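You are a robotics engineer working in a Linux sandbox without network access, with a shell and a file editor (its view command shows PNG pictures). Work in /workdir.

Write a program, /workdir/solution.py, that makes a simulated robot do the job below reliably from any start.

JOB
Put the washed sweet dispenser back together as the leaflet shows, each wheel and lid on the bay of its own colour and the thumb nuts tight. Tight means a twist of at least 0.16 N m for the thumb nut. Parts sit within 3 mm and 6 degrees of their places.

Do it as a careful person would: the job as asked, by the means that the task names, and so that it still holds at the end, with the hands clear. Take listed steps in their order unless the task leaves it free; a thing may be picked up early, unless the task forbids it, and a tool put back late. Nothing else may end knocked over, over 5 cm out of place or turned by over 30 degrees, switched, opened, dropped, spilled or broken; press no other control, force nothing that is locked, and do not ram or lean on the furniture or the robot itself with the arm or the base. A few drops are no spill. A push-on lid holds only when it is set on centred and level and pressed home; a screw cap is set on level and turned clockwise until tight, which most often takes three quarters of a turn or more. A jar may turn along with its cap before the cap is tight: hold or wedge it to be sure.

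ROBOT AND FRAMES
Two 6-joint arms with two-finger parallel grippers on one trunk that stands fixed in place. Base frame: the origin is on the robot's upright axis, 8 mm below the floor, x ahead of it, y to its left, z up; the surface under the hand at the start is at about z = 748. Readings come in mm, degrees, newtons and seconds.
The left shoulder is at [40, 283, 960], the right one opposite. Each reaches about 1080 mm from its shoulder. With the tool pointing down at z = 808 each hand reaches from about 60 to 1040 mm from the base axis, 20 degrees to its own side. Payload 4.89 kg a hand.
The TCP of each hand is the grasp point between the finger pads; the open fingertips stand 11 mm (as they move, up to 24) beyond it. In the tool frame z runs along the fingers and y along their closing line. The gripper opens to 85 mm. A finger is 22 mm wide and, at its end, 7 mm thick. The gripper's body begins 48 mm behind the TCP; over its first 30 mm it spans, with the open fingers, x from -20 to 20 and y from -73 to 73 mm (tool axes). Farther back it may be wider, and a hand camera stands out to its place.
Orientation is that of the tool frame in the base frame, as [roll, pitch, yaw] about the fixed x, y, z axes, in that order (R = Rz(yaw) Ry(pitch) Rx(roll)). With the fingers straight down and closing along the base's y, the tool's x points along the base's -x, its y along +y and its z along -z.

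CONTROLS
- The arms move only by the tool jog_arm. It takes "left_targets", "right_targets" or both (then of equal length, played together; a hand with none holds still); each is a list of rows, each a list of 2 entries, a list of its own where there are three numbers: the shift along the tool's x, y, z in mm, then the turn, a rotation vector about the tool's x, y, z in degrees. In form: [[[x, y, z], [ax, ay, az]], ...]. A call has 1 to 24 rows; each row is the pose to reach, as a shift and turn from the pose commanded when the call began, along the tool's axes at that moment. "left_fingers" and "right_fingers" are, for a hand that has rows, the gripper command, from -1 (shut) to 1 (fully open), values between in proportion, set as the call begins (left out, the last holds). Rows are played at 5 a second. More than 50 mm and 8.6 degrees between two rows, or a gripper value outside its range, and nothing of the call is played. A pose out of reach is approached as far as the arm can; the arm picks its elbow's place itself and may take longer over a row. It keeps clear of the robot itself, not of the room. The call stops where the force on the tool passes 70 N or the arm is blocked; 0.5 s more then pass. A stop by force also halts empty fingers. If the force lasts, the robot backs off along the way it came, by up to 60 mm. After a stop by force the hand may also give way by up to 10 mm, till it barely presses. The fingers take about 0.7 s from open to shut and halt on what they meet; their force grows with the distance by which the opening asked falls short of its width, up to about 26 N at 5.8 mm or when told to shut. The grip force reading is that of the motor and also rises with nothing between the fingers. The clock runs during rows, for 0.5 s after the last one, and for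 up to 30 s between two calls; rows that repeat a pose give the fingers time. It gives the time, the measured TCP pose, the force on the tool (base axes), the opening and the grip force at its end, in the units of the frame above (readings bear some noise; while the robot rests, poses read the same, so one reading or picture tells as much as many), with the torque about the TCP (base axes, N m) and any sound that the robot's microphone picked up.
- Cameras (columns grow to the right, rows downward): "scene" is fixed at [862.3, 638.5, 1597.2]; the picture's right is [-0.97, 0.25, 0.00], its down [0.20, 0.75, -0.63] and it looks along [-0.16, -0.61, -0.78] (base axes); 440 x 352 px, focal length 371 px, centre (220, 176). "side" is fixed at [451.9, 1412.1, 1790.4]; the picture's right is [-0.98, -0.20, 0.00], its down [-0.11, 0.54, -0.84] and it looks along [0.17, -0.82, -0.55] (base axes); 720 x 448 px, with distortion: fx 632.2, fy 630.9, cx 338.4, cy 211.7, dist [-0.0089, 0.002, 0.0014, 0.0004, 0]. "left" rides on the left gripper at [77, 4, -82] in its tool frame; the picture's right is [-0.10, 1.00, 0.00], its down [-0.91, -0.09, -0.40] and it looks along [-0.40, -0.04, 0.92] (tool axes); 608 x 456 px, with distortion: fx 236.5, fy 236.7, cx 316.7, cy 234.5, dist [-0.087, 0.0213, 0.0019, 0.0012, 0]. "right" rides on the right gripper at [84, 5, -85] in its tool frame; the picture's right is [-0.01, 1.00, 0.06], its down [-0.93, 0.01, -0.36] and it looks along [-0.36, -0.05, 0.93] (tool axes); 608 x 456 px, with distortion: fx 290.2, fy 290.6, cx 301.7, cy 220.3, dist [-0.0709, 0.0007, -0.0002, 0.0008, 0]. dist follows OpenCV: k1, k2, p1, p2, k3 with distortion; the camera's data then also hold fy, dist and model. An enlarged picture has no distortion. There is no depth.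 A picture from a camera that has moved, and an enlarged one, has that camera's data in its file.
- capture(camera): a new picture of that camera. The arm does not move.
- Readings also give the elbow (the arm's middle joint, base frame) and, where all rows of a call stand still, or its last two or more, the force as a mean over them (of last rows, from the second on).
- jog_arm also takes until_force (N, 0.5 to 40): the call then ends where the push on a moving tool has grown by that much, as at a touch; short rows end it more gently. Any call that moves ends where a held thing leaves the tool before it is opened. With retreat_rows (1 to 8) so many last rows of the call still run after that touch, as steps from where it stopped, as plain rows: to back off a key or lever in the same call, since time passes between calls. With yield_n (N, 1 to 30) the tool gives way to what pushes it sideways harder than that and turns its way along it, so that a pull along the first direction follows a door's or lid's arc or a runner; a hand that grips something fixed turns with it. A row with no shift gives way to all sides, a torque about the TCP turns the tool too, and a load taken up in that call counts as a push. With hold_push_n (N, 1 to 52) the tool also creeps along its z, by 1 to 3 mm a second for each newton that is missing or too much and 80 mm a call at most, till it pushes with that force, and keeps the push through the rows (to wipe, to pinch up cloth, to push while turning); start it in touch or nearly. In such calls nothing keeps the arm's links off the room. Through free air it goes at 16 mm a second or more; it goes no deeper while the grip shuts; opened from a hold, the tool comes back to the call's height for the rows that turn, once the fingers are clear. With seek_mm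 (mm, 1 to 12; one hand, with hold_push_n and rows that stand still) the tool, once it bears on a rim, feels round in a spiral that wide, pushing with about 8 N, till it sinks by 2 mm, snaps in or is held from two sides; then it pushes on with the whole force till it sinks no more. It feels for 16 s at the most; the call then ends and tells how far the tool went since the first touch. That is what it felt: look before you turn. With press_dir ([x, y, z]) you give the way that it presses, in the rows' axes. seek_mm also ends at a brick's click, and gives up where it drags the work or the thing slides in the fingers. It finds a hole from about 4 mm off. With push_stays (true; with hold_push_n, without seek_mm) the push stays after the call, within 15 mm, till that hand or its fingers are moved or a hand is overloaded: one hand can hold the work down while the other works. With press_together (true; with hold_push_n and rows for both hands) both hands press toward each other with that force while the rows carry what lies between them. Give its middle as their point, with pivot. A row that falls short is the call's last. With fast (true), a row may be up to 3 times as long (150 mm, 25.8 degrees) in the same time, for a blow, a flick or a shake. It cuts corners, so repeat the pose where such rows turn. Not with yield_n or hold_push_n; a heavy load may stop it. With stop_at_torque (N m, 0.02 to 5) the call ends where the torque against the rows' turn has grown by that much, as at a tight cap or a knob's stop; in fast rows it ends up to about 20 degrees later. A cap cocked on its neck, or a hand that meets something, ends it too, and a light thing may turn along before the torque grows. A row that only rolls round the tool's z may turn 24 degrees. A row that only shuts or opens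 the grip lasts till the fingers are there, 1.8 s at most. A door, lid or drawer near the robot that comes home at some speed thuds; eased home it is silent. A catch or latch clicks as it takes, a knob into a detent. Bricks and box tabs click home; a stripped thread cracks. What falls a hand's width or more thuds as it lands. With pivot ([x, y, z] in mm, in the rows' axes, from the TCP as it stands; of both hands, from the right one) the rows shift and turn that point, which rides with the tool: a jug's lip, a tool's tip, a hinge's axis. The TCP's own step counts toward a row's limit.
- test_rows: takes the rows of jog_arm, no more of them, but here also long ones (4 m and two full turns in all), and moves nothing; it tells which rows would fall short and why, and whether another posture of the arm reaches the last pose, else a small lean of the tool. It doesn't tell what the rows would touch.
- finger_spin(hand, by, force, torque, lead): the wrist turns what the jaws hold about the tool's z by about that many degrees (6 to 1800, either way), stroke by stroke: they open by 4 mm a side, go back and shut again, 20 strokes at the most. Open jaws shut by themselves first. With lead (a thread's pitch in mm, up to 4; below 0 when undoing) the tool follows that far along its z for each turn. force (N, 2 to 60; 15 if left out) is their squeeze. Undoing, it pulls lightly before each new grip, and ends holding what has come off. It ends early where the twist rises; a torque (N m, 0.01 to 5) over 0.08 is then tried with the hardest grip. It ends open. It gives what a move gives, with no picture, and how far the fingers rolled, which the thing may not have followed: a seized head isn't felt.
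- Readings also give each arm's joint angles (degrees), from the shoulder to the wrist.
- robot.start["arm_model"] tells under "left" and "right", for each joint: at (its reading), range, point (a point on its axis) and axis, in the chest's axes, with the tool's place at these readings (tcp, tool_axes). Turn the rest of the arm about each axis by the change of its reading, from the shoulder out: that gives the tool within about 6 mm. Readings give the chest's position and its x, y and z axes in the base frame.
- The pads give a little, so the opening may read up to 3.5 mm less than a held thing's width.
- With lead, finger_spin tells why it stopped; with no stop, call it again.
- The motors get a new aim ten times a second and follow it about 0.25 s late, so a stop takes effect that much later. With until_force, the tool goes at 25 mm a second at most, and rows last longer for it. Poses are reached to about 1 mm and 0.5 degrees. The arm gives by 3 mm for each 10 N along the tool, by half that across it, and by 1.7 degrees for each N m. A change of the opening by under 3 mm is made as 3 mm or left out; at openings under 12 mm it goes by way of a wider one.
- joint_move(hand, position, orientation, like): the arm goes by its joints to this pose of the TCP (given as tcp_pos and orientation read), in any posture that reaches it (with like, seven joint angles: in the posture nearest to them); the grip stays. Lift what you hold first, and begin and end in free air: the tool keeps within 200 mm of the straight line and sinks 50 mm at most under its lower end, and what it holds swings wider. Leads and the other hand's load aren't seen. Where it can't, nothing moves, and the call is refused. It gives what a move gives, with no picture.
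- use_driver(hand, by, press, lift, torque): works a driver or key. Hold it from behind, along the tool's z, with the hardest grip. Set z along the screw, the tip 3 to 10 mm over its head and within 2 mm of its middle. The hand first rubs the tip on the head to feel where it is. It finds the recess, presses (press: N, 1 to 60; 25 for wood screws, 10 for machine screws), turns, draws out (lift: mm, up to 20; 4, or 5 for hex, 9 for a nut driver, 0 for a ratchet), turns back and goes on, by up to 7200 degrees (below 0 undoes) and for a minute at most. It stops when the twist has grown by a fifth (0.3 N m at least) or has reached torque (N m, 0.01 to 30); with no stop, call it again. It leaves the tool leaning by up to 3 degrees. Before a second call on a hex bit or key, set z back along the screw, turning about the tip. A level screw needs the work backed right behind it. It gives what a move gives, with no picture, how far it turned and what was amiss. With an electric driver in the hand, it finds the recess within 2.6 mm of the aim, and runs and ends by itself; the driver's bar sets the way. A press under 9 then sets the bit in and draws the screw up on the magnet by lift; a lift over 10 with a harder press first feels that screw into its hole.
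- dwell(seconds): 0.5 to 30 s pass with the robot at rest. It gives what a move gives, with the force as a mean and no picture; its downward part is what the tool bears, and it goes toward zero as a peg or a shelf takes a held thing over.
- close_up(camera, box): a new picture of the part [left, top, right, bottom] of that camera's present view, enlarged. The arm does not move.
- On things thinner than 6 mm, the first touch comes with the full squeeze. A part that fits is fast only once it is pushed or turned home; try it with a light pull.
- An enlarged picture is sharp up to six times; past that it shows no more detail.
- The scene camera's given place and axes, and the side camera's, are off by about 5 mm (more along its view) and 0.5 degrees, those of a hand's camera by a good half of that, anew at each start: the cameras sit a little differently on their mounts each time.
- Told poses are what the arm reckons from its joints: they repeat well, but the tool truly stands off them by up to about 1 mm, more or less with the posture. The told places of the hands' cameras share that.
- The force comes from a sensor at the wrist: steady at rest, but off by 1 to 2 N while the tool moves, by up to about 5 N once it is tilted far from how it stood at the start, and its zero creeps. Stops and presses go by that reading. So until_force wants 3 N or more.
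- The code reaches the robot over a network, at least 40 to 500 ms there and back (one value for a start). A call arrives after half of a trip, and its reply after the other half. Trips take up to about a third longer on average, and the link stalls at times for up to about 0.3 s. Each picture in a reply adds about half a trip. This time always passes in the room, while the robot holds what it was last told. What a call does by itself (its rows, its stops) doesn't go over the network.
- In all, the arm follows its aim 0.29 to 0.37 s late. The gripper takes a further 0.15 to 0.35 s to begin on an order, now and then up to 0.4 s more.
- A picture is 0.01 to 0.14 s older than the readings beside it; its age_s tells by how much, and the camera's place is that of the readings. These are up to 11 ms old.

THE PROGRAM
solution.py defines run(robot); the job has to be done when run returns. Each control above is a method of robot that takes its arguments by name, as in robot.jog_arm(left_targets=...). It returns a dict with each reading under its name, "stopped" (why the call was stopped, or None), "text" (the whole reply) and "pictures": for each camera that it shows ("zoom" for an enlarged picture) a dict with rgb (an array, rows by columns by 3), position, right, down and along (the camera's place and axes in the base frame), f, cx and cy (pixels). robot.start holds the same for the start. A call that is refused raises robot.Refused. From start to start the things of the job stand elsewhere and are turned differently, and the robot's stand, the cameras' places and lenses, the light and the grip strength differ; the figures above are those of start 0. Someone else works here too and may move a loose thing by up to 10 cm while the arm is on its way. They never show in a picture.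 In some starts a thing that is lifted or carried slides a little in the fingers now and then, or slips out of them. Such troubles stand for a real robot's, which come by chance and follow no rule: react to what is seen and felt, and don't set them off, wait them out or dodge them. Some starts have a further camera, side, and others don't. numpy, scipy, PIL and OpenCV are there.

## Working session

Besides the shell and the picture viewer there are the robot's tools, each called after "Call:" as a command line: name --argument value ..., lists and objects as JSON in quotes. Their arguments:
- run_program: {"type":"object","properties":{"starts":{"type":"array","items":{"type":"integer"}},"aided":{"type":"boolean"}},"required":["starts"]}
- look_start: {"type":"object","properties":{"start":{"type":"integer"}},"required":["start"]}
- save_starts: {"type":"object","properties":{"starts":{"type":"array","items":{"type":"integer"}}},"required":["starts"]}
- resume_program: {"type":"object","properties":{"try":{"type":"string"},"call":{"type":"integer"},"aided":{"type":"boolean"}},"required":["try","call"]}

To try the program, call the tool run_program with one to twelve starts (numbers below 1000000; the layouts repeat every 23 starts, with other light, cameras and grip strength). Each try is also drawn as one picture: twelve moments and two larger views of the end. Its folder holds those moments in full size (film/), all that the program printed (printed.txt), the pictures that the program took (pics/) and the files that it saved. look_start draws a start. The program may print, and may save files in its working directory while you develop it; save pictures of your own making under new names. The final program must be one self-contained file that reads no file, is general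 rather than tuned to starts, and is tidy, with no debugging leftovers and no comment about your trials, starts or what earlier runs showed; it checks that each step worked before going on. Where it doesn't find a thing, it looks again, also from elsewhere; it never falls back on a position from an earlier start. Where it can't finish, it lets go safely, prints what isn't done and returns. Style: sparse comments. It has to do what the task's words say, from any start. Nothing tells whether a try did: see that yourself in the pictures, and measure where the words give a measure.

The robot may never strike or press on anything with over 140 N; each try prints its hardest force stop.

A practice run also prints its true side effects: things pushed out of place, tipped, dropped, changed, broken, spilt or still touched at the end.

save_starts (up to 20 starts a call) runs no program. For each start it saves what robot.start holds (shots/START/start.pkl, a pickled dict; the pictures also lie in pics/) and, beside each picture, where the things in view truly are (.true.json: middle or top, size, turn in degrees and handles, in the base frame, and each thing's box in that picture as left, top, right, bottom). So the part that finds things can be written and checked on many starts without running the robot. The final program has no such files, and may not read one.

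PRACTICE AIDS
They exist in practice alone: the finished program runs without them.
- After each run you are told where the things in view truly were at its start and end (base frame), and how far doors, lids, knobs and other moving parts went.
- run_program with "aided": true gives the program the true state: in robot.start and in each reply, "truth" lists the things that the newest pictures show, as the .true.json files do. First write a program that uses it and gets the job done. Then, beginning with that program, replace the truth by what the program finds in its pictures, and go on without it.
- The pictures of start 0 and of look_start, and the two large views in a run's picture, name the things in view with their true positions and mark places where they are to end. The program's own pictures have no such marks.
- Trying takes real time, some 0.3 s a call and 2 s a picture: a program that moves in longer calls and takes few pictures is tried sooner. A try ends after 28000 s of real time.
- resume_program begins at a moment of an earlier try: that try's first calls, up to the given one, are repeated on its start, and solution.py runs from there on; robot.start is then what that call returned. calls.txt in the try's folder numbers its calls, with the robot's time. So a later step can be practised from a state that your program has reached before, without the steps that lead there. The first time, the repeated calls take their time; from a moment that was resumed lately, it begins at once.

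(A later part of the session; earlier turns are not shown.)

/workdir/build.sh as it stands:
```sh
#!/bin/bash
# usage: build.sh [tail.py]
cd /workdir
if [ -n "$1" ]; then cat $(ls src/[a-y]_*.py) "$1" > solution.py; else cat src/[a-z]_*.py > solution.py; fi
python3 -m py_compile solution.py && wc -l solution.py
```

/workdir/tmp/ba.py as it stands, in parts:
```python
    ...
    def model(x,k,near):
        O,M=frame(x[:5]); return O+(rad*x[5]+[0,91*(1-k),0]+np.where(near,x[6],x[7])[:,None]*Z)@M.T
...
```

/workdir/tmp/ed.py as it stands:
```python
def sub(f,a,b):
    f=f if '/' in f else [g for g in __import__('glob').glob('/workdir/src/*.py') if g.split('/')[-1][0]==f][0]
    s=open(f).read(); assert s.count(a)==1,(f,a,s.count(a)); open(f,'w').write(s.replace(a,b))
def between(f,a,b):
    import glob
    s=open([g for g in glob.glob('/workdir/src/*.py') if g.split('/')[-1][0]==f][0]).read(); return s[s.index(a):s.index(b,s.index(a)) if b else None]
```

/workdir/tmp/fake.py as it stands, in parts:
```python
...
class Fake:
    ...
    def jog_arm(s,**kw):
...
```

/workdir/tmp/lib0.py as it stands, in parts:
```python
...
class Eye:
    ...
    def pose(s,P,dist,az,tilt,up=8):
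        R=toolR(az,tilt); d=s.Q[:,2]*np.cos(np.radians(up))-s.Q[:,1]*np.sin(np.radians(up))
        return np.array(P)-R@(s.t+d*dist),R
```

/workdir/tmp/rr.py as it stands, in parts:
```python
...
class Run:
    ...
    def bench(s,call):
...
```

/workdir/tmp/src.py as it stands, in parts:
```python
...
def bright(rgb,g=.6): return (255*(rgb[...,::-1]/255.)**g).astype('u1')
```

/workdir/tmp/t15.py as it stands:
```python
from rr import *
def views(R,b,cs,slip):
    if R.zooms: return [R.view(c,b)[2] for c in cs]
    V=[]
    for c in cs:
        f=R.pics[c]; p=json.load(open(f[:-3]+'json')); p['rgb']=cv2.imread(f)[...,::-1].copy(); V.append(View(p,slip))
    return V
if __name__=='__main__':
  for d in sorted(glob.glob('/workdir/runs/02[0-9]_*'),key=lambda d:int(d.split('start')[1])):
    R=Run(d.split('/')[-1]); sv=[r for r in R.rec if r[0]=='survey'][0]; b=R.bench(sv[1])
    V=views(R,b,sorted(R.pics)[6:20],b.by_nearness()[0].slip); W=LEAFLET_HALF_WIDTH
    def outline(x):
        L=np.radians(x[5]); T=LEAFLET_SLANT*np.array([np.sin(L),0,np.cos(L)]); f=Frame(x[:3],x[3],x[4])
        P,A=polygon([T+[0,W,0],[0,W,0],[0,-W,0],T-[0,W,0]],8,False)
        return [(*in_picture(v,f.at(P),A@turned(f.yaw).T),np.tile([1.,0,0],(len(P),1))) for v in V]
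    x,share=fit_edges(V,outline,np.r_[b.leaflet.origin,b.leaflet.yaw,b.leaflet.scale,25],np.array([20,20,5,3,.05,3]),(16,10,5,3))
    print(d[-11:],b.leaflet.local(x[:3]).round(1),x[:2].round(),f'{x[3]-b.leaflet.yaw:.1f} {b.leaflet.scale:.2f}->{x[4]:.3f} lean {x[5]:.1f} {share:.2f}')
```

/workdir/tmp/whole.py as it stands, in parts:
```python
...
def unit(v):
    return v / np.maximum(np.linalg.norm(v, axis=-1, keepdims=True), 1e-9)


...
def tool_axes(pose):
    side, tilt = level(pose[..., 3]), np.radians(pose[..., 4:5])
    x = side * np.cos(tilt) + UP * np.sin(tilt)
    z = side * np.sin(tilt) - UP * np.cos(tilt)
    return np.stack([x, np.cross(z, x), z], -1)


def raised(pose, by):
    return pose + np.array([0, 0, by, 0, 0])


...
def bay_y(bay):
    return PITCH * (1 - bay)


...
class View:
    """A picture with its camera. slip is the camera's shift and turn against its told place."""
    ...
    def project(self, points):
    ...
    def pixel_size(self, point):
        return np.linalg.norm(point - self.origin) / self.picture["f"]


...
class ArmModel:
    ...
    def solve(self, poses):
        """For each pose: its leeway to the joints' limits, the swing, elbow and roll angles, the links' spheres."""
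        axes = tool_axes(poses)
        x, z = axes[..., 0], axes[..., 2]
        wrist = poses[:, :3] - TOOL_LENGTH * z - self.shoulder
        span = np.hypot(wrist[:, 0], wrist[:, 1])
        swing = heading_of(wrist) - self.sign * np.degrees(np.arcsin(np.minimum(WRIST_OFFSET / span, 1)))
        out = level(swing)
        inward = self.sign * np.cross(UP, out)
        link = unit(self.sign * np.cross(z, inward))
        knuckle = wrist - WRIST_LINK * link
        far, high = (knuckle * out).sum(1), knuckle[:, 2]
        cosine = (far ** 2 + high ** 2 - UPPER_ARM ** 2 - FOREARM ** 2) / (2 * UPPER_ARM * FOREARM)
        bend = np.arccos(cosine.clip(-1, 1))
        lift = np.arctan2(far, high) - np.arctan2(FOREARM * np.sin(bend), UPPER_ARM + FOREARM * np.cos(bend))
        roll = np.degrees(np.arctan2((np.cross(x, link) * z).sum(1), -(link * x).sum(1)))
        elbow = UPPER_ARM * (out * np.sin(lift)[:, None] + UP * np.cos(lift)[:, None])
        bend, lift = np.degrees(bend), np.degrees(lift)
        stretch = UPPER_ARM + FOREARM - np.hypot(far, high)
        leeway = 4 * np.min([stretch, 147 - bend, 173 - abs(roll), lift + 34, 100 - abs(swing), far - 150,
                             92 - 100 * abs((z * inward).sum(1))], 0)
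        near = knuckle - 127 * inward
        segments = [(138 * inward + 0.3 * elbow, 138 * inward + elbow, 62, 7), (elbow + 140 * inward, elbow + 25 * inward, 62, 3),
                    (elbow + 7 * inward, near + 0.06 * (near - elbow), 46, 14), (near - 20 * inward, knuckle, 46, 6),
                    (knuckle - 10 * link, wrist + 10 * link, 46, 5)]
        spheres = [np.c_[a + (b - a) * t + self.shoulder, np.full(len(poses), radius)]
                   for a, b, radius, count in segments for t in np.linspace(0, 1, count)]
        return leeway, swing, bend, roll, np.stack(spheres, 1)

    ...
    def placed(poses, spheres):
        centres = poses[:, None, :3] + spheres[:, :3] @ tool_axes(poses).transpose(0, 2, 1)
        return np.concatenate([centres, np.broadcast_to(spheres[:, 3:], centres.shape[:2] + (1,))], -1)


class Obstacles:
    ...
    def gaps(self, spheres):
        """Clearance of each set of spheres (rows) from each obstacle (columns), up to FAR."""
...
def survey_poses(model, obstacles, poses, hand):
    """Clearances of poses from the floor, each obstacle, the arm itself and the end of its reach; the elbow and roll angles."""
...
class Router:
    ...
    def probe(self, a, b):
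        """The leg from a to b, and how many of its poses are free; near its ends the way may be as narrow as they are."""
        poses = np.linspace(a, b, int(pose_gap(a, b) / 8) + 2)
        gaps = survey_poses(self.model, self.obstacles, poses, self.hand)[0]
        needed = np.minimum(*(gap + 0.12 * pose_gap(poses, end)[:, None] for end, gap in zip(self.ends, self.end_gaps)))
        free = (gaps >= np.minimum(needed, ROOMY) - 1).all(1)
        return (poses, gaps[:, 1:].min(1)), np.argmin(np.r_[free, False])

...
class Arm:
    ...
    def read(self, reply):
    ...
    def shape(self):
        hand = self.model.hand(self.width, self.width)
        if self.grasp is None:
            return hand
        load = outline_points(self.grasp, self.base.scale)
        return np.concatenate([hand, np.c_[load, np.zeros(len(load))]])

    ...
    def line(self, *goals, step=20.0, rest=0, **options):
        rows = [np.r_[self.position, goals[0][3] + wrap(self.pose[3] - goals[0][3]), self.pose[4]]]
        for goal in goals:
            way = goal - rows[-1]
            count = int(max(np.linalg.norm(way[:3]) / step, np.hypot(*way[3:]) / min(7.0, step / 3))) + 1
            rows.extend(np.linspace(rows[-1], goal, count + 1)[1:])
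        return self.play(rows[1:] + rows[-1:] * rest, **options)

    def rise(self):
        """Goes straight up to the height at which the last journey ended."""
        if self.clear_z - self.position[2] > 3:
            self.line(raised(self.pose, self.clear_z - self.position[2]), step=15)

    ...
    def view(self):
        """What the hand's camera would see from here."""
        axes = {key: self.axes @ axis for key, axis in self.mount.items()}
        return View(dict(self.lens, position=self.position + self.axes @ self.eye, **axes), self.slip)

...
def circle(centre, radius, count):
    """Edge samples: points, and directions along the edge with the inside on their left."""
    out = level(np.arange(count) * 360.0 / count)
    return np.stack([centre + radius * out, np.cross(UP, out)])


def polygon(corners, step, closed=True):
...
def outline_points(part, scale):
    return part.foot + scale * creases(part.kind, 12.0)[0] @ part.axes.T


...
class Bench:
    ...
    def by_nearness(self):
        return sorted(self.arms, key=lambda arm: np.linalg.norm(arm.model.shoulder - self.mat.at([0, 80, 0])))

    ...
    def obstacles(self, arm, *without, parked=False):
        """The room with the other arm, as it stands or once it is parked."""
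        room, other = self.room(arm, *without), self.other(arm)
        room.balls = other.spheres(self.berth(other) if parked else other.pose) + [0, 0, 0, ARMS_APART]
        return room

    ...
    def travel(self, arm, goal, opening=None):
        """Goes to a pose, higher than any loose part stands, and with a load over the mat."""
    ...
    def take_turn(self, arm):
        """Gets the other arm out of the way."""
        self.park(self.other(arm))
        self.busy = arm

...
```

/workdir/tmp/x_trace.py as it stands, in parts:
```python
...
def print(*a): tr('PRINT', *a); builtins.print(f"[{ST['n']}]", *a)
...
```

Call:
resume_program --try "026_start132" --call 186

```text
start 132: the program ran to its end; ended at 420 s after 6 calls; force stops 0; side effects: sd stand is still touched; picture: runs/027_start132/film.png
truly, at the start (base frame, mm): catch cup middle [501.0, -339.0, 763.0], turned 1.0 degrees; spout middle [405.0, -44.0, 762.0], turned 117.0 degrees; portion wheel middle [566.0, -200.0, 755.0], turned 136.0 degrees; hopper middle [855.0, 0.0, 789.0], turned 172.0 degrees; hopper lid middle [852.0, 209.0, 758.0], turned -177.0 degrees; catch cup middle [782.0, 327.0, 763.0], turned 107.0 degrees; spout middle [533.0, 160.0, 762.0], turned -126.0 degrees; portion wheel middle [775.0, 176.0, 755.0], turned -59.0 degrees; hopper middle [455.0, -198.0, 789.0], turned -159.0 degrees; hopper lid middle [342.0, -102.0, 758.0], turned 112.0 degrees; catch cup middle [257.0, 9.0, 763.0], turned -21.0 degrees; spout middle [473.0, 97.0, 762.0], turned -142.0 degrees; portion wheel middle [601.0, 196.0, 755.0], turned 136.0 degrees; hopper middle [1016.0, 56.0, 789.0], turned -75.0 degrees; hopper lid middle [457.0, -78.0, 758.0], turned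 128.0 degrees; thumb nut middle [670.0, 304.0, 754.0], turned 59.0 degrees
truly, at the end (base frame, mm): catch cup middle [659.0, 126.0, 771.0], turned 0.0 degrees; spout middle [604.0, 57.0, 812.0], turned -141.0 degrees; portion wheel middle [566.0, -200.0, 755.0], turned 136.0 degrees; hopper middle [855.0, 0.0, 789.0], turned 172.0 degrees; hopper lid middle [852.0, 209.0, 758.0], turned -177.0 degrees; catch cup middle [525.0, 18.0, 771.0], turned 87.0 degrees; spout middle [537.0, 3.0, 812.0], turned -141.0 degrees; portion wheel middle [638.0, 14.0, 840.0], turned -21.0 degrees; hopper middle [455.0, -198.0, 789.0], turned -159.0 degrees; hopper lid middle [342.0, -102.0, 758.0], turned 112.0 degrees; catch cup middle [592.0, 71.0, 771.0], turned -62.0 degrees; spout middle [671.0, 112.0, 812.0], turned -141.0 degrees; portion wheel middle [571.0, -40.0, 840.0], turned 98.0 degrees; hopper middle [1016.0, 56.0, 789.0], turned -75.0 degrees; hopper lid middle [457.0, -78.0, 758.0], turned 128.0 degrees; thumb nut middle [670.0, 304.0, 754.0], turned 59.0 degrees
{'left_tcp_pos': [572.5, -202.8, 782.0], 'left_orientation': [-178.8, -47.1, -165.2], 'left_contact_force': [1.2, -3.4, 0.8], 'left_mean force': [1.34, -3.48, 0.77], 'left_wrist_torque': [0.35, 0.04, -0.33], 'left_width': 75.3, 'left_gripper_force': 0.1, 'left_joint angles': [31.3, 76.3, 0.0, 21.9, 62.1, 57.2, 35.6], 'left_elbow': [409.0, 199.9, 1060.0], "left joints allow a turn about the tool's z of": [210.0, -140.0]}
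```

```bash
cd /workdir/tmp && cat > t20.py <<'EOF'
from rr import *
R=Run('026_start132'); b=R.bench(185); s,out=pickle.load(open('../runs/027_start132/probe.pkl','rb'))
a=b.arms[1]; a.read(s); print(a.pose, a.model.solve(a.pose[None])[:4]); L=a.model.solve(a.pose[None])[4][0]; print(L[10], s['left_elbow'])
room=b.obstacles(a,parked=True); print(room.gaps(L[None])[0,[31,35,37,39]])
M=R.start['arm_model']['left']; print(M)
im=[]
for k,p in out.items():
    if k[0]!='z': continue
    v=View(p,b.arms[0].slip if k=='zright' else np.zeros(6)); i=bright(v.rgb,.8).copy(); j=i.copy()
    for c in L[10:]: cv2.circle(j,v.project(c[:3]).astype(int).tolist(),int(c[3]/v.pixel_size(c[:3])),(255,0,255),1)
    for y in map(bay_y,range(3)): cv2.circle(j,v.project(b.base.at([ROD_X,y,ROD_TOP])).astype(int).tolist(),3,(255,0,0),1)
    im.append(np.vstack([cv2.resize(x,(640,480)) for x in (i,j)]))
cv2.imwrite('/workdir/a.png',np.hstack(im)[...,::-1])
EOF
python3 t20.py
```

```text
[ 572.5  -202.8   782.    195.68   47.11] (array([53.89]), array([-31.46]), array([20.86]), array([-36.26]))
[ 409.2   198.35 1057.55   46.  ] [409.0, 199.9, 1060.0]
[49.2  19.4  18.7  77.81]
{'at': [0.65, 2.04, 0.0, 102.38, 104.42, 89.99, 0.69], 'range': [[-170.0, 170.0], [-95.0, 112.0], [0.0, 0.0], [2.0, 164.0], [-66.0, 273.0], [-170.0, 170.0], [-175.0, 175.0]], 'point': [[60.0, 420.0, 0.0], [58.4, 282.0, 0.0], [58.4, 282.0, 0.0], [75.0, 412.8, 424.7], [454.7, 408.5, 327.1], [453.2, 281.5, 327.1], [553.2, 280.4, 227.1]], 'axis': [[0.0, 0.0, -1.0], [0.0114, 0.9999, 0.0], [0.0, 0.0, 0.0], [0.0114, 0.9999, 0.0], [-0.0114, -0.9999, 0.0], [0.9999, -0.0114, 0.0], [0.0, 0.0001, 1.0]], 'slides': [False, False, False, False, False, False, False], 'tcp': [553.2, 280.3, 85.1], 'tool_axes': [[-1.0, -0.0007, 0.0], [-0.0007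, 1.0, -0.0001], [0.0, -0.0001, -1.0]]}
```

View /workdir/a.png

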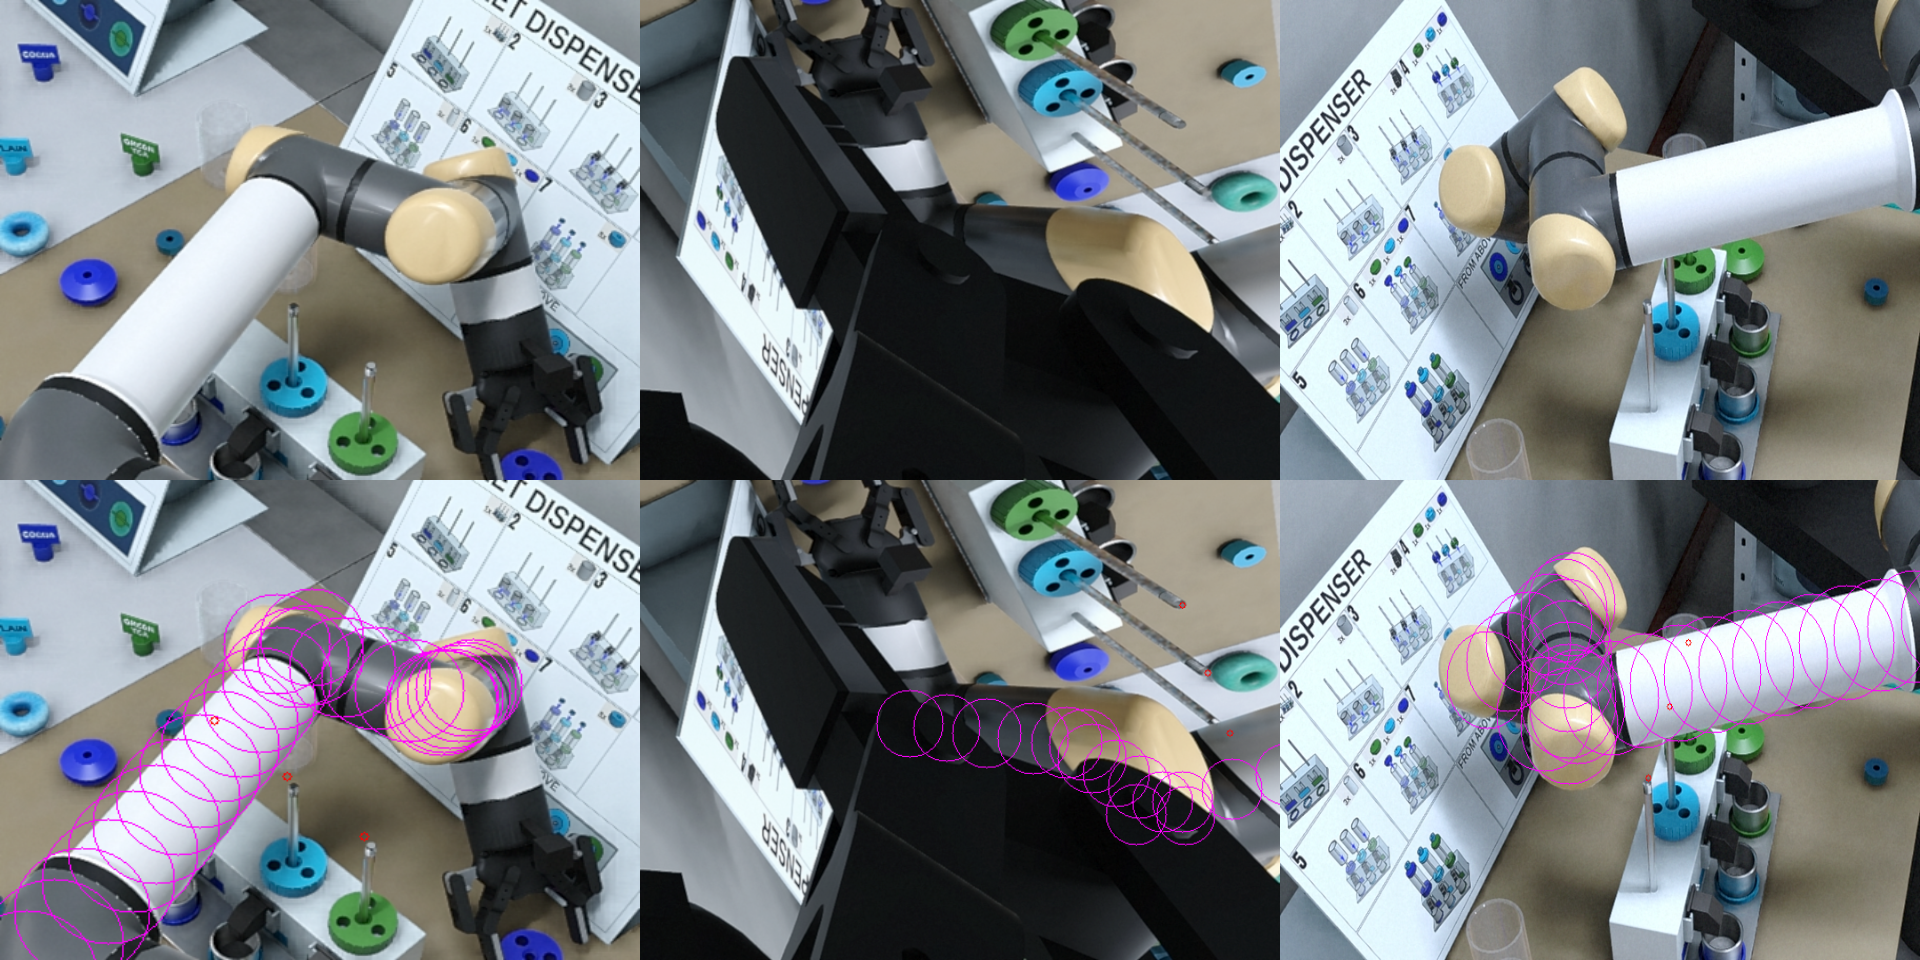

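```bash
cd /workdir/tmp && cat > t21.py <<'EOF'
from t15 import *
def rel(b,a,pose,name):
    L=a.model.solve(pose[None])[4][0]; e=L[10,:3]; d=unit(L[23,:3]-e); inward=unit(L[29,:3]-L[24,:3]); up=np.cross(d,inward); up*=np.sign(up[2])
    A=np.stack([d,inward,up],1); print(name,'bend',a.model.solve(pose[None])[2])
    for y in map(bay_y,range(3)): print('  rod',((a.base.at([ROD_X,y,ROD_TOP])-e)@A).round(1))
    top, side = LEAFLET_LEAN.apply([LEAFLET_SLANT * UP, [0, LEAFLET_HALF_WIDTH, 0]])
    P=(b.leaflet.at(polygon([top + side, side, -side, top - side], 8, True)[0])-e)@A; dd=np.linalg.norm(P-np.c_[P[:,0].clip(0,392),0*P[:,1:]],axis=1); print('  leaflet',P[np.argmin(dd)].round())
    for p in b.parts:
        if p.bay is not None and p.kind in('hopper','lid'):
            P=(outline_points(p,b.scale)-e)@A; dd=np.linalg.norm(P-np.c_[P[:,0].clip(0,392),0*P[:,1:]],axis=1); print('  ',p.kind,P[np.argmin(dd)].round())
R=Run('020_start7'); b=R.bench(280); b,a,v=R.view(280); print(a.pose); rel(b,a,np.r_[744.9,-267.8,764.3,a.pose[3:]],'7')
R=Run('026_start132'); b,a,v=R.view(185); rel(b,a,np.r_[572.5,-202.8,782,195.68,47.11],'132')
EOF
python3 t21.py; grep -n "leant" ../runs/010_start3/printed.txt | cut -c1-900 | head -3
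```

```text
[ 743.9  -266.7   789.2    80.26   -6.1 ]
7 bend [85.38]
  rod [461.4   7.4   2.5]
  rod [436.1 -77.8 -18.8]
  rod [ 410.9 -163.   -40.1]
  leaflet [ 733. -172.  -71.]
   hopper [454. -47. -44.]
   hopper [ 429. -133.  -65.]
   hopper [458.   2. -40.]
132 bend [20.85]
  rod [329.9 -44.2 -50.4]
  rod [301.2  37.1 -54.2]
  rod [272.6 118.4 -58. ]
  leaflet [ 548.   58. -236.]
4:   TEXT time_s: 235.2 | right_tcp_pos: [882.3, -275.0, 816.8] | right_orientation: [180.0, 0.3, -127.0] | right_contact_force: [0.7, 0.0, -0.2] | right_wrist_torque: [0.01, 0.11, -0.01] | right_width: 0.0 | right_gripper_force: 22.1 | right joints allow a turn about the tool's z of: [220.0, -120.0] | the right forearm leant on something, up to 5 N | stopped in row 4 (right hand): the held thing left the tool; the commanded pose is now the measured one
```

```bash
cd /workdir/tmp && cat > t22.py <<'EOF'
from t15 import *
G={}
for d in sorted(glob.glob('/workdir/runs/02[04-9]_*')+glob.glob('/workdir/runs/0[3-9]*')):
    if not os.path.exists(d+'/rec.pkl'): continue
    R=Run(d.split('/')[-1])
    if not R.zooms: continue
    for l in open(d+'/trace.txt'):
        m=re.match(r'\[(\d+) \d+s\] +jog_arm (\w) \[(.*?)\]',l)
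        if not m or 'leant' in l: continue
        c=int(m[1]); zs=[k for k in R.zooms if c-3<=k<c and R.zooms[k][0][0]==m[2]]
        if not zs or c<55: continue
        pose=np.r_[[float(x) for x in m[3].split()],R.zooms[zs[-1]][1][3:]]
        if np.linalg.norm(pose[:2]-R.zooms[zs[-1]][1][:2])>6: continue
        b=R.bench(c); a=b.arms[m[2]=='l']; room=b.room(a); room.shapes=room.shapes[29:38]
        S=np.concatenate([a.model.solve(pose[None])[4][0],a.model.placed(pose[None],a.model.body)[0]])
        g=np.array([f(S[:,:3].astype(np.float32)) for f in room.shapes]).min(0)
        for n,(i,j) in dict(upper=(0,7),elbow=(7,10),fore=(10,23),w1=(26,30),w2=(31,34),ring=(35,47),tool=(47,50),w3=(50,53),box=(71,76),cam=(79,82)).items(): G.setdefault(n,[]).append((round(float(g[i:j].min())),d.split('start')[1],c))
for n in G:
    seen={}
    for x in sorted(G[n]): seen.setdefault((x[1],x[2]//8),x)
    print(n,list(seen.values())[:6])
EOF
python3 t22.py
```

```text
upper [(185, '1', 163), (185, '1', 272), (186, '1', 156), (193, '2', 277), (199, '1', 270), (201, '13', 246)]
elbow [(159, '125', 283), (174, '134', 229), (179, '1', 163), (181, '1', 156), (185, '1', 272), (192, '2', 277)]
fore [(54, '7', 211), (63, '2', 118), (70, '126', 327), (70, '126', 328), (71, '132', 184), (72, '1', 410)]
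w1 [(57, '1', 381), (57, '1', 410), (61, '133', 212), (61, '4', 244), (63, '14', 157), (65, '2', 243)]
w2 [(61, '14', 157), (67, '0', 311), (68, '0', 312), (68, '133', 183), (69, '2', 243), (69, '4', 246)]
ring [(28, '4', 163), (29, '13', 200), (30, '120', 263), (30, '120', 264), (30, '134', 221), (36, '4', 372)]
tool [(61, '4', 315), (66, '0', 311), (66, '0', 312), (71, '13', 200), (71, '4', 163), (72, '120', 263)]
w3 [(63, '4', 315), (71, '0', 311), (71, '0', 312), (78, '127', 189), (78, '4', 372), (79, '124', 226)]
box [(23, '1', 234), (23, '1', 315), (24, '130', 112), (25, '123', 242), (26, '120', 161), (26, '13', 129)]
cam [(28, '134', 221), (30, '120', 263), (30, '120', 264), (30, '14', 235), (30, '4', 163), (31, '13', 200)]
```

```bash
cd /workdir/tmp; cat > b_links.py <<'EOF'
def joints(a, poses):
    L = a.model.solve(poses)[4][..., :3]; k = L[:, 29]; inward = unit(L[:, 29] - L[:, 24]); z = tool_axes(poses)[..., 2]
    return dict(elbow=L[:, 10], near=k - 127 * inward, knuckle=k, wrist=poses[:, :3] - 242 * z, flange=poses[:, :3] - 142 * z)
def seg(p, a, b):
    t = (((p - a) * (b - a)).sum(-1) / ((b - a) ** 2).sum(-1)); return np.linalg.norm(p - a - t.clip(0, 1)[..., None] * (b - a), axis=-1), t
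LINKS = dict(fore=('elbow', 'near'), w1=('near', 'knuckle'), w2=('knuckle', 'wrist'), w3=('wrist', 'flange'))
def probes(b, a):
    rng = np.random.default_rng(1); out = []
    room = b.obstacles(a, parked=True); rods = [a.base.at([ROD_X, bay_y(i), ROD_TOP]) for i in range(3)]
    for name, t, n in (('w1', .6, 1), ('w1', 1, 1), ('w1', 1.25, 1), ('w2', -.3, 1), ('w2', .5, 1), ('w2', 1., 1), ('w2', 1.3, 1), ('w3', -.15, 1), ('w3', .4, 1), ('w3', .8, 1), ('fore', .8, 1), ('fore', .45, 1)):
        best = None
        for r, rod in enumerate(rods):
            P = np.c_[np.tile(rod, (600, 1)), rng.uniform(0, 360, 600), rng.uniform(-50, 85, 600)]
            for _ in range(12):
                J = joints(a, P); p, q = (J[k] for k in LINKS[name]); P[:, :3] += rod + 30 * UP - (p + t * (q - p))
            for _ in range(8):
                J = joints(a, P); P[:, 2] += (58 if name == 'fore' else 40) - seg(rod, *(J[k] for k in LINKS[name]))[0]
            J = joints(a, P); g = survey_poses(a.model, room, P, a.shape())[0]; g[:, 35 + 2 * r] = 40
            fore = np.min([seg(x, J['elbow'], J['near'])[0] for i, x in enumerate(rods) if name != 'fore' or i != r], 0)
            d, tt = seg(rod, *(J[k] for k in LINKS[name]))
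            low = np.min([seg(rod - h * UP, *(J[k] for k in LINKS[m]))[0] - (0 if m == name else 0) for h in (0, 10, 20, 40, 80) for m in LINKS], 0)
            hand = room.gaps(a.model.placed(P, a.shape()[a.shape()[:, 2] > -130])).min(1)
            up = survey_poses(a.model, room, raised(P, 130), a.shape())[0].min(1)
            merit = np.min([g.min(1) - 22, fore - 74, 10 * (low - 39), hand - 12, up - 20, 5 + 0 * d], 0) - 10 * abs(tt - t)
            i = np.argmax(merit)
            if best is None or merit[i] > best[0]: best = (merit[i], name, t, P[i], rod, tt[i])
        if best[0] > -2: out.append(best)
    return out
def go(b, robot):
    a = b.by_nearness()[0]; b.take_turn(a)
    for merit, name, t, P, rod, tt in probes(b, a):
        try: b.travel(a, raised(P, 130))
        except Trouble as e: print(name, t, e); continue
        gap = lambda h: seg(rod, *(joints(a, raised(P, h)[None])[k] for k in LINKS[name]))[0][0]
        top = next(h for h in range(0, 130, 2) if gap(h) > (74 if name == 'fore' else 68))
        a.line(raised(P, top), step=10, rest=2, until_force=6); f0 = a.force; hit = ''
        for h in range(top, -1, -2):
            rep = robot.jog_arm(**{a.side + '_targets': [[list(np.round(-2 * UP @ a.axes, 3)), [0, 0, 0]]] * 2}); a.read(rep)
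            hit = ' '.join(l for l in rep['text'].split('\n') if 'leant' in l) or ('force' if np.linalg.norm(a.force - f0) > 4 else '') or ('off' if np.linalg.norm(a.position - raised(P, h - 2)[:3]) > 3.5 else '')
            if hit: break
        J = joints(a, a.pose[None])
        print(name, t, a.pose[3:], {m: [round(float(x[0]), 1) for x in seg(rod, *(J[k] for k in LINKS[m]))] for m in LINKS}, hit)
        a.rise()
EOF
cat > t23.py <<'EOF'
from t15 import *
exec(open('b_links.py').read())
R=Run('026_start132'); c=[r[1] for r in R.rec if r[0]=='survey'][0]; b=R.bench(c); print(c)
for p in probes(b,b.by_nearness()[0]): print(p)
EOF
python3 t23.py
```

```text
50
(np.float64(4.9999999999999245), 'w1', 1, array([935.4 ,  -3.38, 901.42, 162.82, -44.47]), array([705.58,  68.83, 964.05]), np.float64(0.9999999999999925))
(np.float64(5.0), 'w1', 1.25, array([ 857.54, -116.75, 1023.82,  298.13,   75.99]), array([705.58,  68.83, 964.05]), np.float64(1.25))
(np.float64(4.351423701423453), 'w2', -0.3, array([929.97, 111.19, 828.97,  36.1 ,  34.04]), array([705.58,  68.83, 964.05]), np.float64(-0.3648576298576547))
(np.float64(4.357921603683646), 'w2', 0.5, array([ 645.  , -162.43,  832.3 ,  256.21,   41.88]), array([638.44,  14.62, 964.05]), np.float64(0.4357921603683646))
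(np.float64(2.088133650856573), 'w2', 1.0, array([ 573.52, -236.41,  872.76,  270.65,   54.43]), array([571.3 , -39.58, 964.05]), np.float64(0.7088133650856573))
(np.float64(4.0963334712555), 'w2', 1.3, array([ 360.12, -112.97,  879.24,  203.5 ,   60.56]), array([571.3 , -39.58, 964.05]), np.float64(1.39036665287445))
(np.float64(4.660833637914857), 'w3', -0.15, array([401.12, 110.61, 979.79, 157.98,  84.94]), array([638.44,  14.62, 964.05]), np.float64(-0.11608336379148573))
(np.float64(4.6014009705110315), 'w3', 0.4, array([521.79, 150.22, 984.22, 156.11,  84.31]), array([705.58,  68.83, 964.05]), np.float64(0.4398599029488969))
(np.float64(4.39762998927686), 'w3', 0.8, array([427.2 ,  30.41, 980.38, 154.09,  81.44]), array([571.3 , -39.58, 964.05]), np.float64(0.860237001072314))
(np.float64(4.603069252152634), 'fore', 0.8, array([407.42, -99.94, 868.47, 169.79,  80.95]), array([638.44,  14.62, 964.05]), np.float64(0.8396930747847366))
```

```bash
cd /workdir/tmp && cat > e11.py <<'EOF'
from ed import *
sub('c',"(elbow + 7 * inward, near + 0.06 * (near - elbow), 46, 14), (near - 20 * inward, knuckle, 46, 6)","(elbow + 7 * inward, near, 68, 14), (near, knuckle, 46, 6)")
EOF
python3 e11.py; sed -i 's/g.min(1) - 22/g.min(1) - 12/' b_links.py; python3 t23.py | cut -c1-100; cd ..; python3 tmp/mk_resume.py 026_start132 50 tmp/b_links.py
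```

```text
50
(np.float64(1.5867385864134878), 'w1', 0.6, array([ 609.05, -163.18,  835.61,  225.7 ,   63.5 ]), ar
(np.float64(4.9999999999999645), 'w1', 1, array([ 895.82, -110.71,  992.31,  311.47,   65.55]), arra
(np.float64(5.0), 'w1', 1.25, array([ 857.54, -116.75, 1023.82,  298.13,   75.99]), array([705.58,  
(np.float64(4.488309832216), 'w2', -0.3, array([908.  ,  97.44, 800.37,  39.13,  26.24]), array([705
(np.float64(4.998565461875676), 'w2', 0.5, array([703.5 , -98.69, 822.39, 251.92,  41.36]), array([7
(np.float64(2.345333499349209), 'w2', 1.0, array([ 714.75, -144.98,  899.07,  272.46,   62.17]), arr
(np.float64(4.0963334712555), 'w2', 1.3, array([ 360.12, -112.97,  879.24,  203.5 ,   60.56]), array
(np.float64(4.660833637914857), 'w3', -0.15, array([401.12, 110.61, 979.79, 157.98,  84.94]), array(
(np.float64(4.5987270196801076), 'w3', 0.4, array([437.84,  27.25, 984.09, 176.4 ,  84.27]), array([
(np.float64(4.46874274685989), 'w3', 0.8, array([411.16, -27.5 , 983.07, 175.69,  82.43]), array([57
(np.float64(4.603069270394258), 'fore', 0.8, array([ 519.82, -189.54,  773.71,  184.24,   45.77]), a
2043 solution.py
state of ('move', 50)
```

Call:
resume_program --try "026_start132" --call 50

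```text
start 132: the program ran to its end; ended at 401 s after 178 calls; force stops 0; side effects: none; picture: runs/028_start132/film.png
truly, at the start (base frame, mm): catch cup middle [501.0, -339.0, 763.0], turned 1.0 degrees; spout middle [405.0, -44.0, 762.0], turned 117.0 degrees; portion wheel middle [566.0, -200.0, 755.0], turned 136.0 degrees; hopper middle [855.0, 0.0, 789.0], turned 172.0 degrees; hopper lid middle [852.0, 209.0, 758.0], turned -177.0 degrees; catch cup middle [782.0, 327.0, 763.0], turned 107.0 degrees; spout middle [533.0, 160.0, 762.0], turned -126.0 degrees; portion wheel middle [775.0, 176.0, 755.0], turned -59.0 degrees; hopper middle [455.0, -198.0, 789.0], turned -159.0 degrees; hopper lid middle [342.0, -102.0, 758.0], turned 112.0 degrees; catch cup middle [257.0, 9.0, 763.0], turned -21.0 degrees; spout middle [473.0, 97.0, 762.0], turned -142.0 degrees; portion wheel middle [601.0, 196.0, 755.0], turned 136.0 degrees; hopper middle [1016.0, 56.0, 789.0], turned -75.0 degrees; hopper lid middle [457.0, -78.0, 758.0], turned 128.0 degrees; thumb nut middle [670.0, 304.0, 754.0], turned 59.0 degrees
truly, at the end (base frame, mm): catch cup middle [501.0, -339.0, 763.0], turned 1.0 degrees; spout middle [405.0, -44.0, 762.0], turned 117.0 degrees; portion wheel middle [566.0, -200.0, 755.0], turned 136.0 degrees; hopper middle [855.0, 0.0, 789.0], turned 172.0 degrees; hopper lid middle [852.0, 209.0, 758.0], turned -177.0 degrees; catch cup middle [782.0, 327.0, 763.0], turned 107.0 degrees; spout middle [533.0, 160.0, 762.0], turned -126.0 degrees; portion wheel middle [775.0, 176.0, 755.0], turned -59.0 degrees; hopper middle [455.0, -198.0, 789.0], turned -159.0 degrees; hopper lid middle [342.0, -102.0, 758.0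], turned 112.0 degrees; catch cup middle [257.0, 9.0, 763.0], turned -21.0 degrees; spout middle [473.0, 97.0, 762.0], turned -142.0 degrees; portion wheel middle [601.0, 196.0, 755.0], turned 136.0 degrees; hopper middle [1016.0, 56.0, 789.0], turned -75.0 degrees; hopper lid middle [457.0, -78.0, 758.0], turned 128.0 degrees; thumb nut middle [670.0, 304.0, 754.0], turned 59.0 degrees
[68] w1 0.6 [225.6  63.5] {'fore': [85.0, 1.0], 'w1': [38.5, 0.6], 'w2': [59.7, 0.2], 'w3': [97.5, -0.3]} 
[77] w1 1 [-48.7  65.5] {'fore': [142.5, 1.1], 'w1': [62.5, 1.0], 'w2': [62.5, -0.5], 'w3': [155.5, 0.3]} the left forearm leant on something, up to 12 N
[84] w1 1.25 [-61.8  76.3] {'fore': [167.3, 1.1], 'w1': [61.2, 1.3], 'w2': [61.2, -0.5], 'w3': [149.7, 0.3]} the left forearm leant on something, up to 9 N
[98] w2 -0.3 [38.9 26.3] {'fore': [137.1, 1.0], 'w1': [53.4, 1.0], 'w2': [53.4, -0.4], 'w3': [139.9, 0.3]} the left forearm leant on something, up to 7 N
[119] w2 0.5 [251.5  41.4] {'fore': [141.7, 1.2], 'w1': [62.5, 1.0], 'w2': [38.1, 0.5], 'w3': [56.3, 0.3]} 
[138] w2 1.0 [-87.1  62.5] {'fore': [152.5, 1.1], 'w1': [84.4, 1.0], 'w2': [41.0, 0.7], 'w3': [42.9, 0.2]} the left wrist leant on something, up to 5 N
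[158] w2 1.3 [203.4  60.6] {'fore': [187.6, 1.3], 'w1': [138.8, 1.0], 'w2': [39.5, 1.4], 'w3': [39.1, 0.1]} the left wrist leant on something, up to 11 N
[176] w3 -0.15 [157.6  85. ] {'fore': [187.2, 1.2], 'w1': [139.3, 1.0], 'w2': [40.7, 1.4], 'w3': [40.7, -0.1]} the left wrist leant on something, up to 13 N
[195] w3 0.4 [176.3  84.3] {'fore': [200.6, 1.0], 'w1': [144.2, 1.1], 'w2': [57.6, 1.4], 'w3': [37.4, 0.4]} 
[214] w3 0.8 [175.8  82.4] {'fore': [224.1, 0.9], 'w1': [162.3, 1.3], 'w2': [93.4, 1.4], 'w3': [38.1, 0.9]} 
[227] fore 0.8 [184.3  45.7] {'fore': [58.4, 0.8], 'w1': [85.1, -0.0], 'w2': [152.9, -0.3], 'w3': [199.0, 0.1]} the left forearm leant on something, up to 4 N
rods [[706.0, 69.0], [638.0, 15.0], [571.0, -40.0]] yaw -141 z [771, 812, 839, 892, 940, 960]
```

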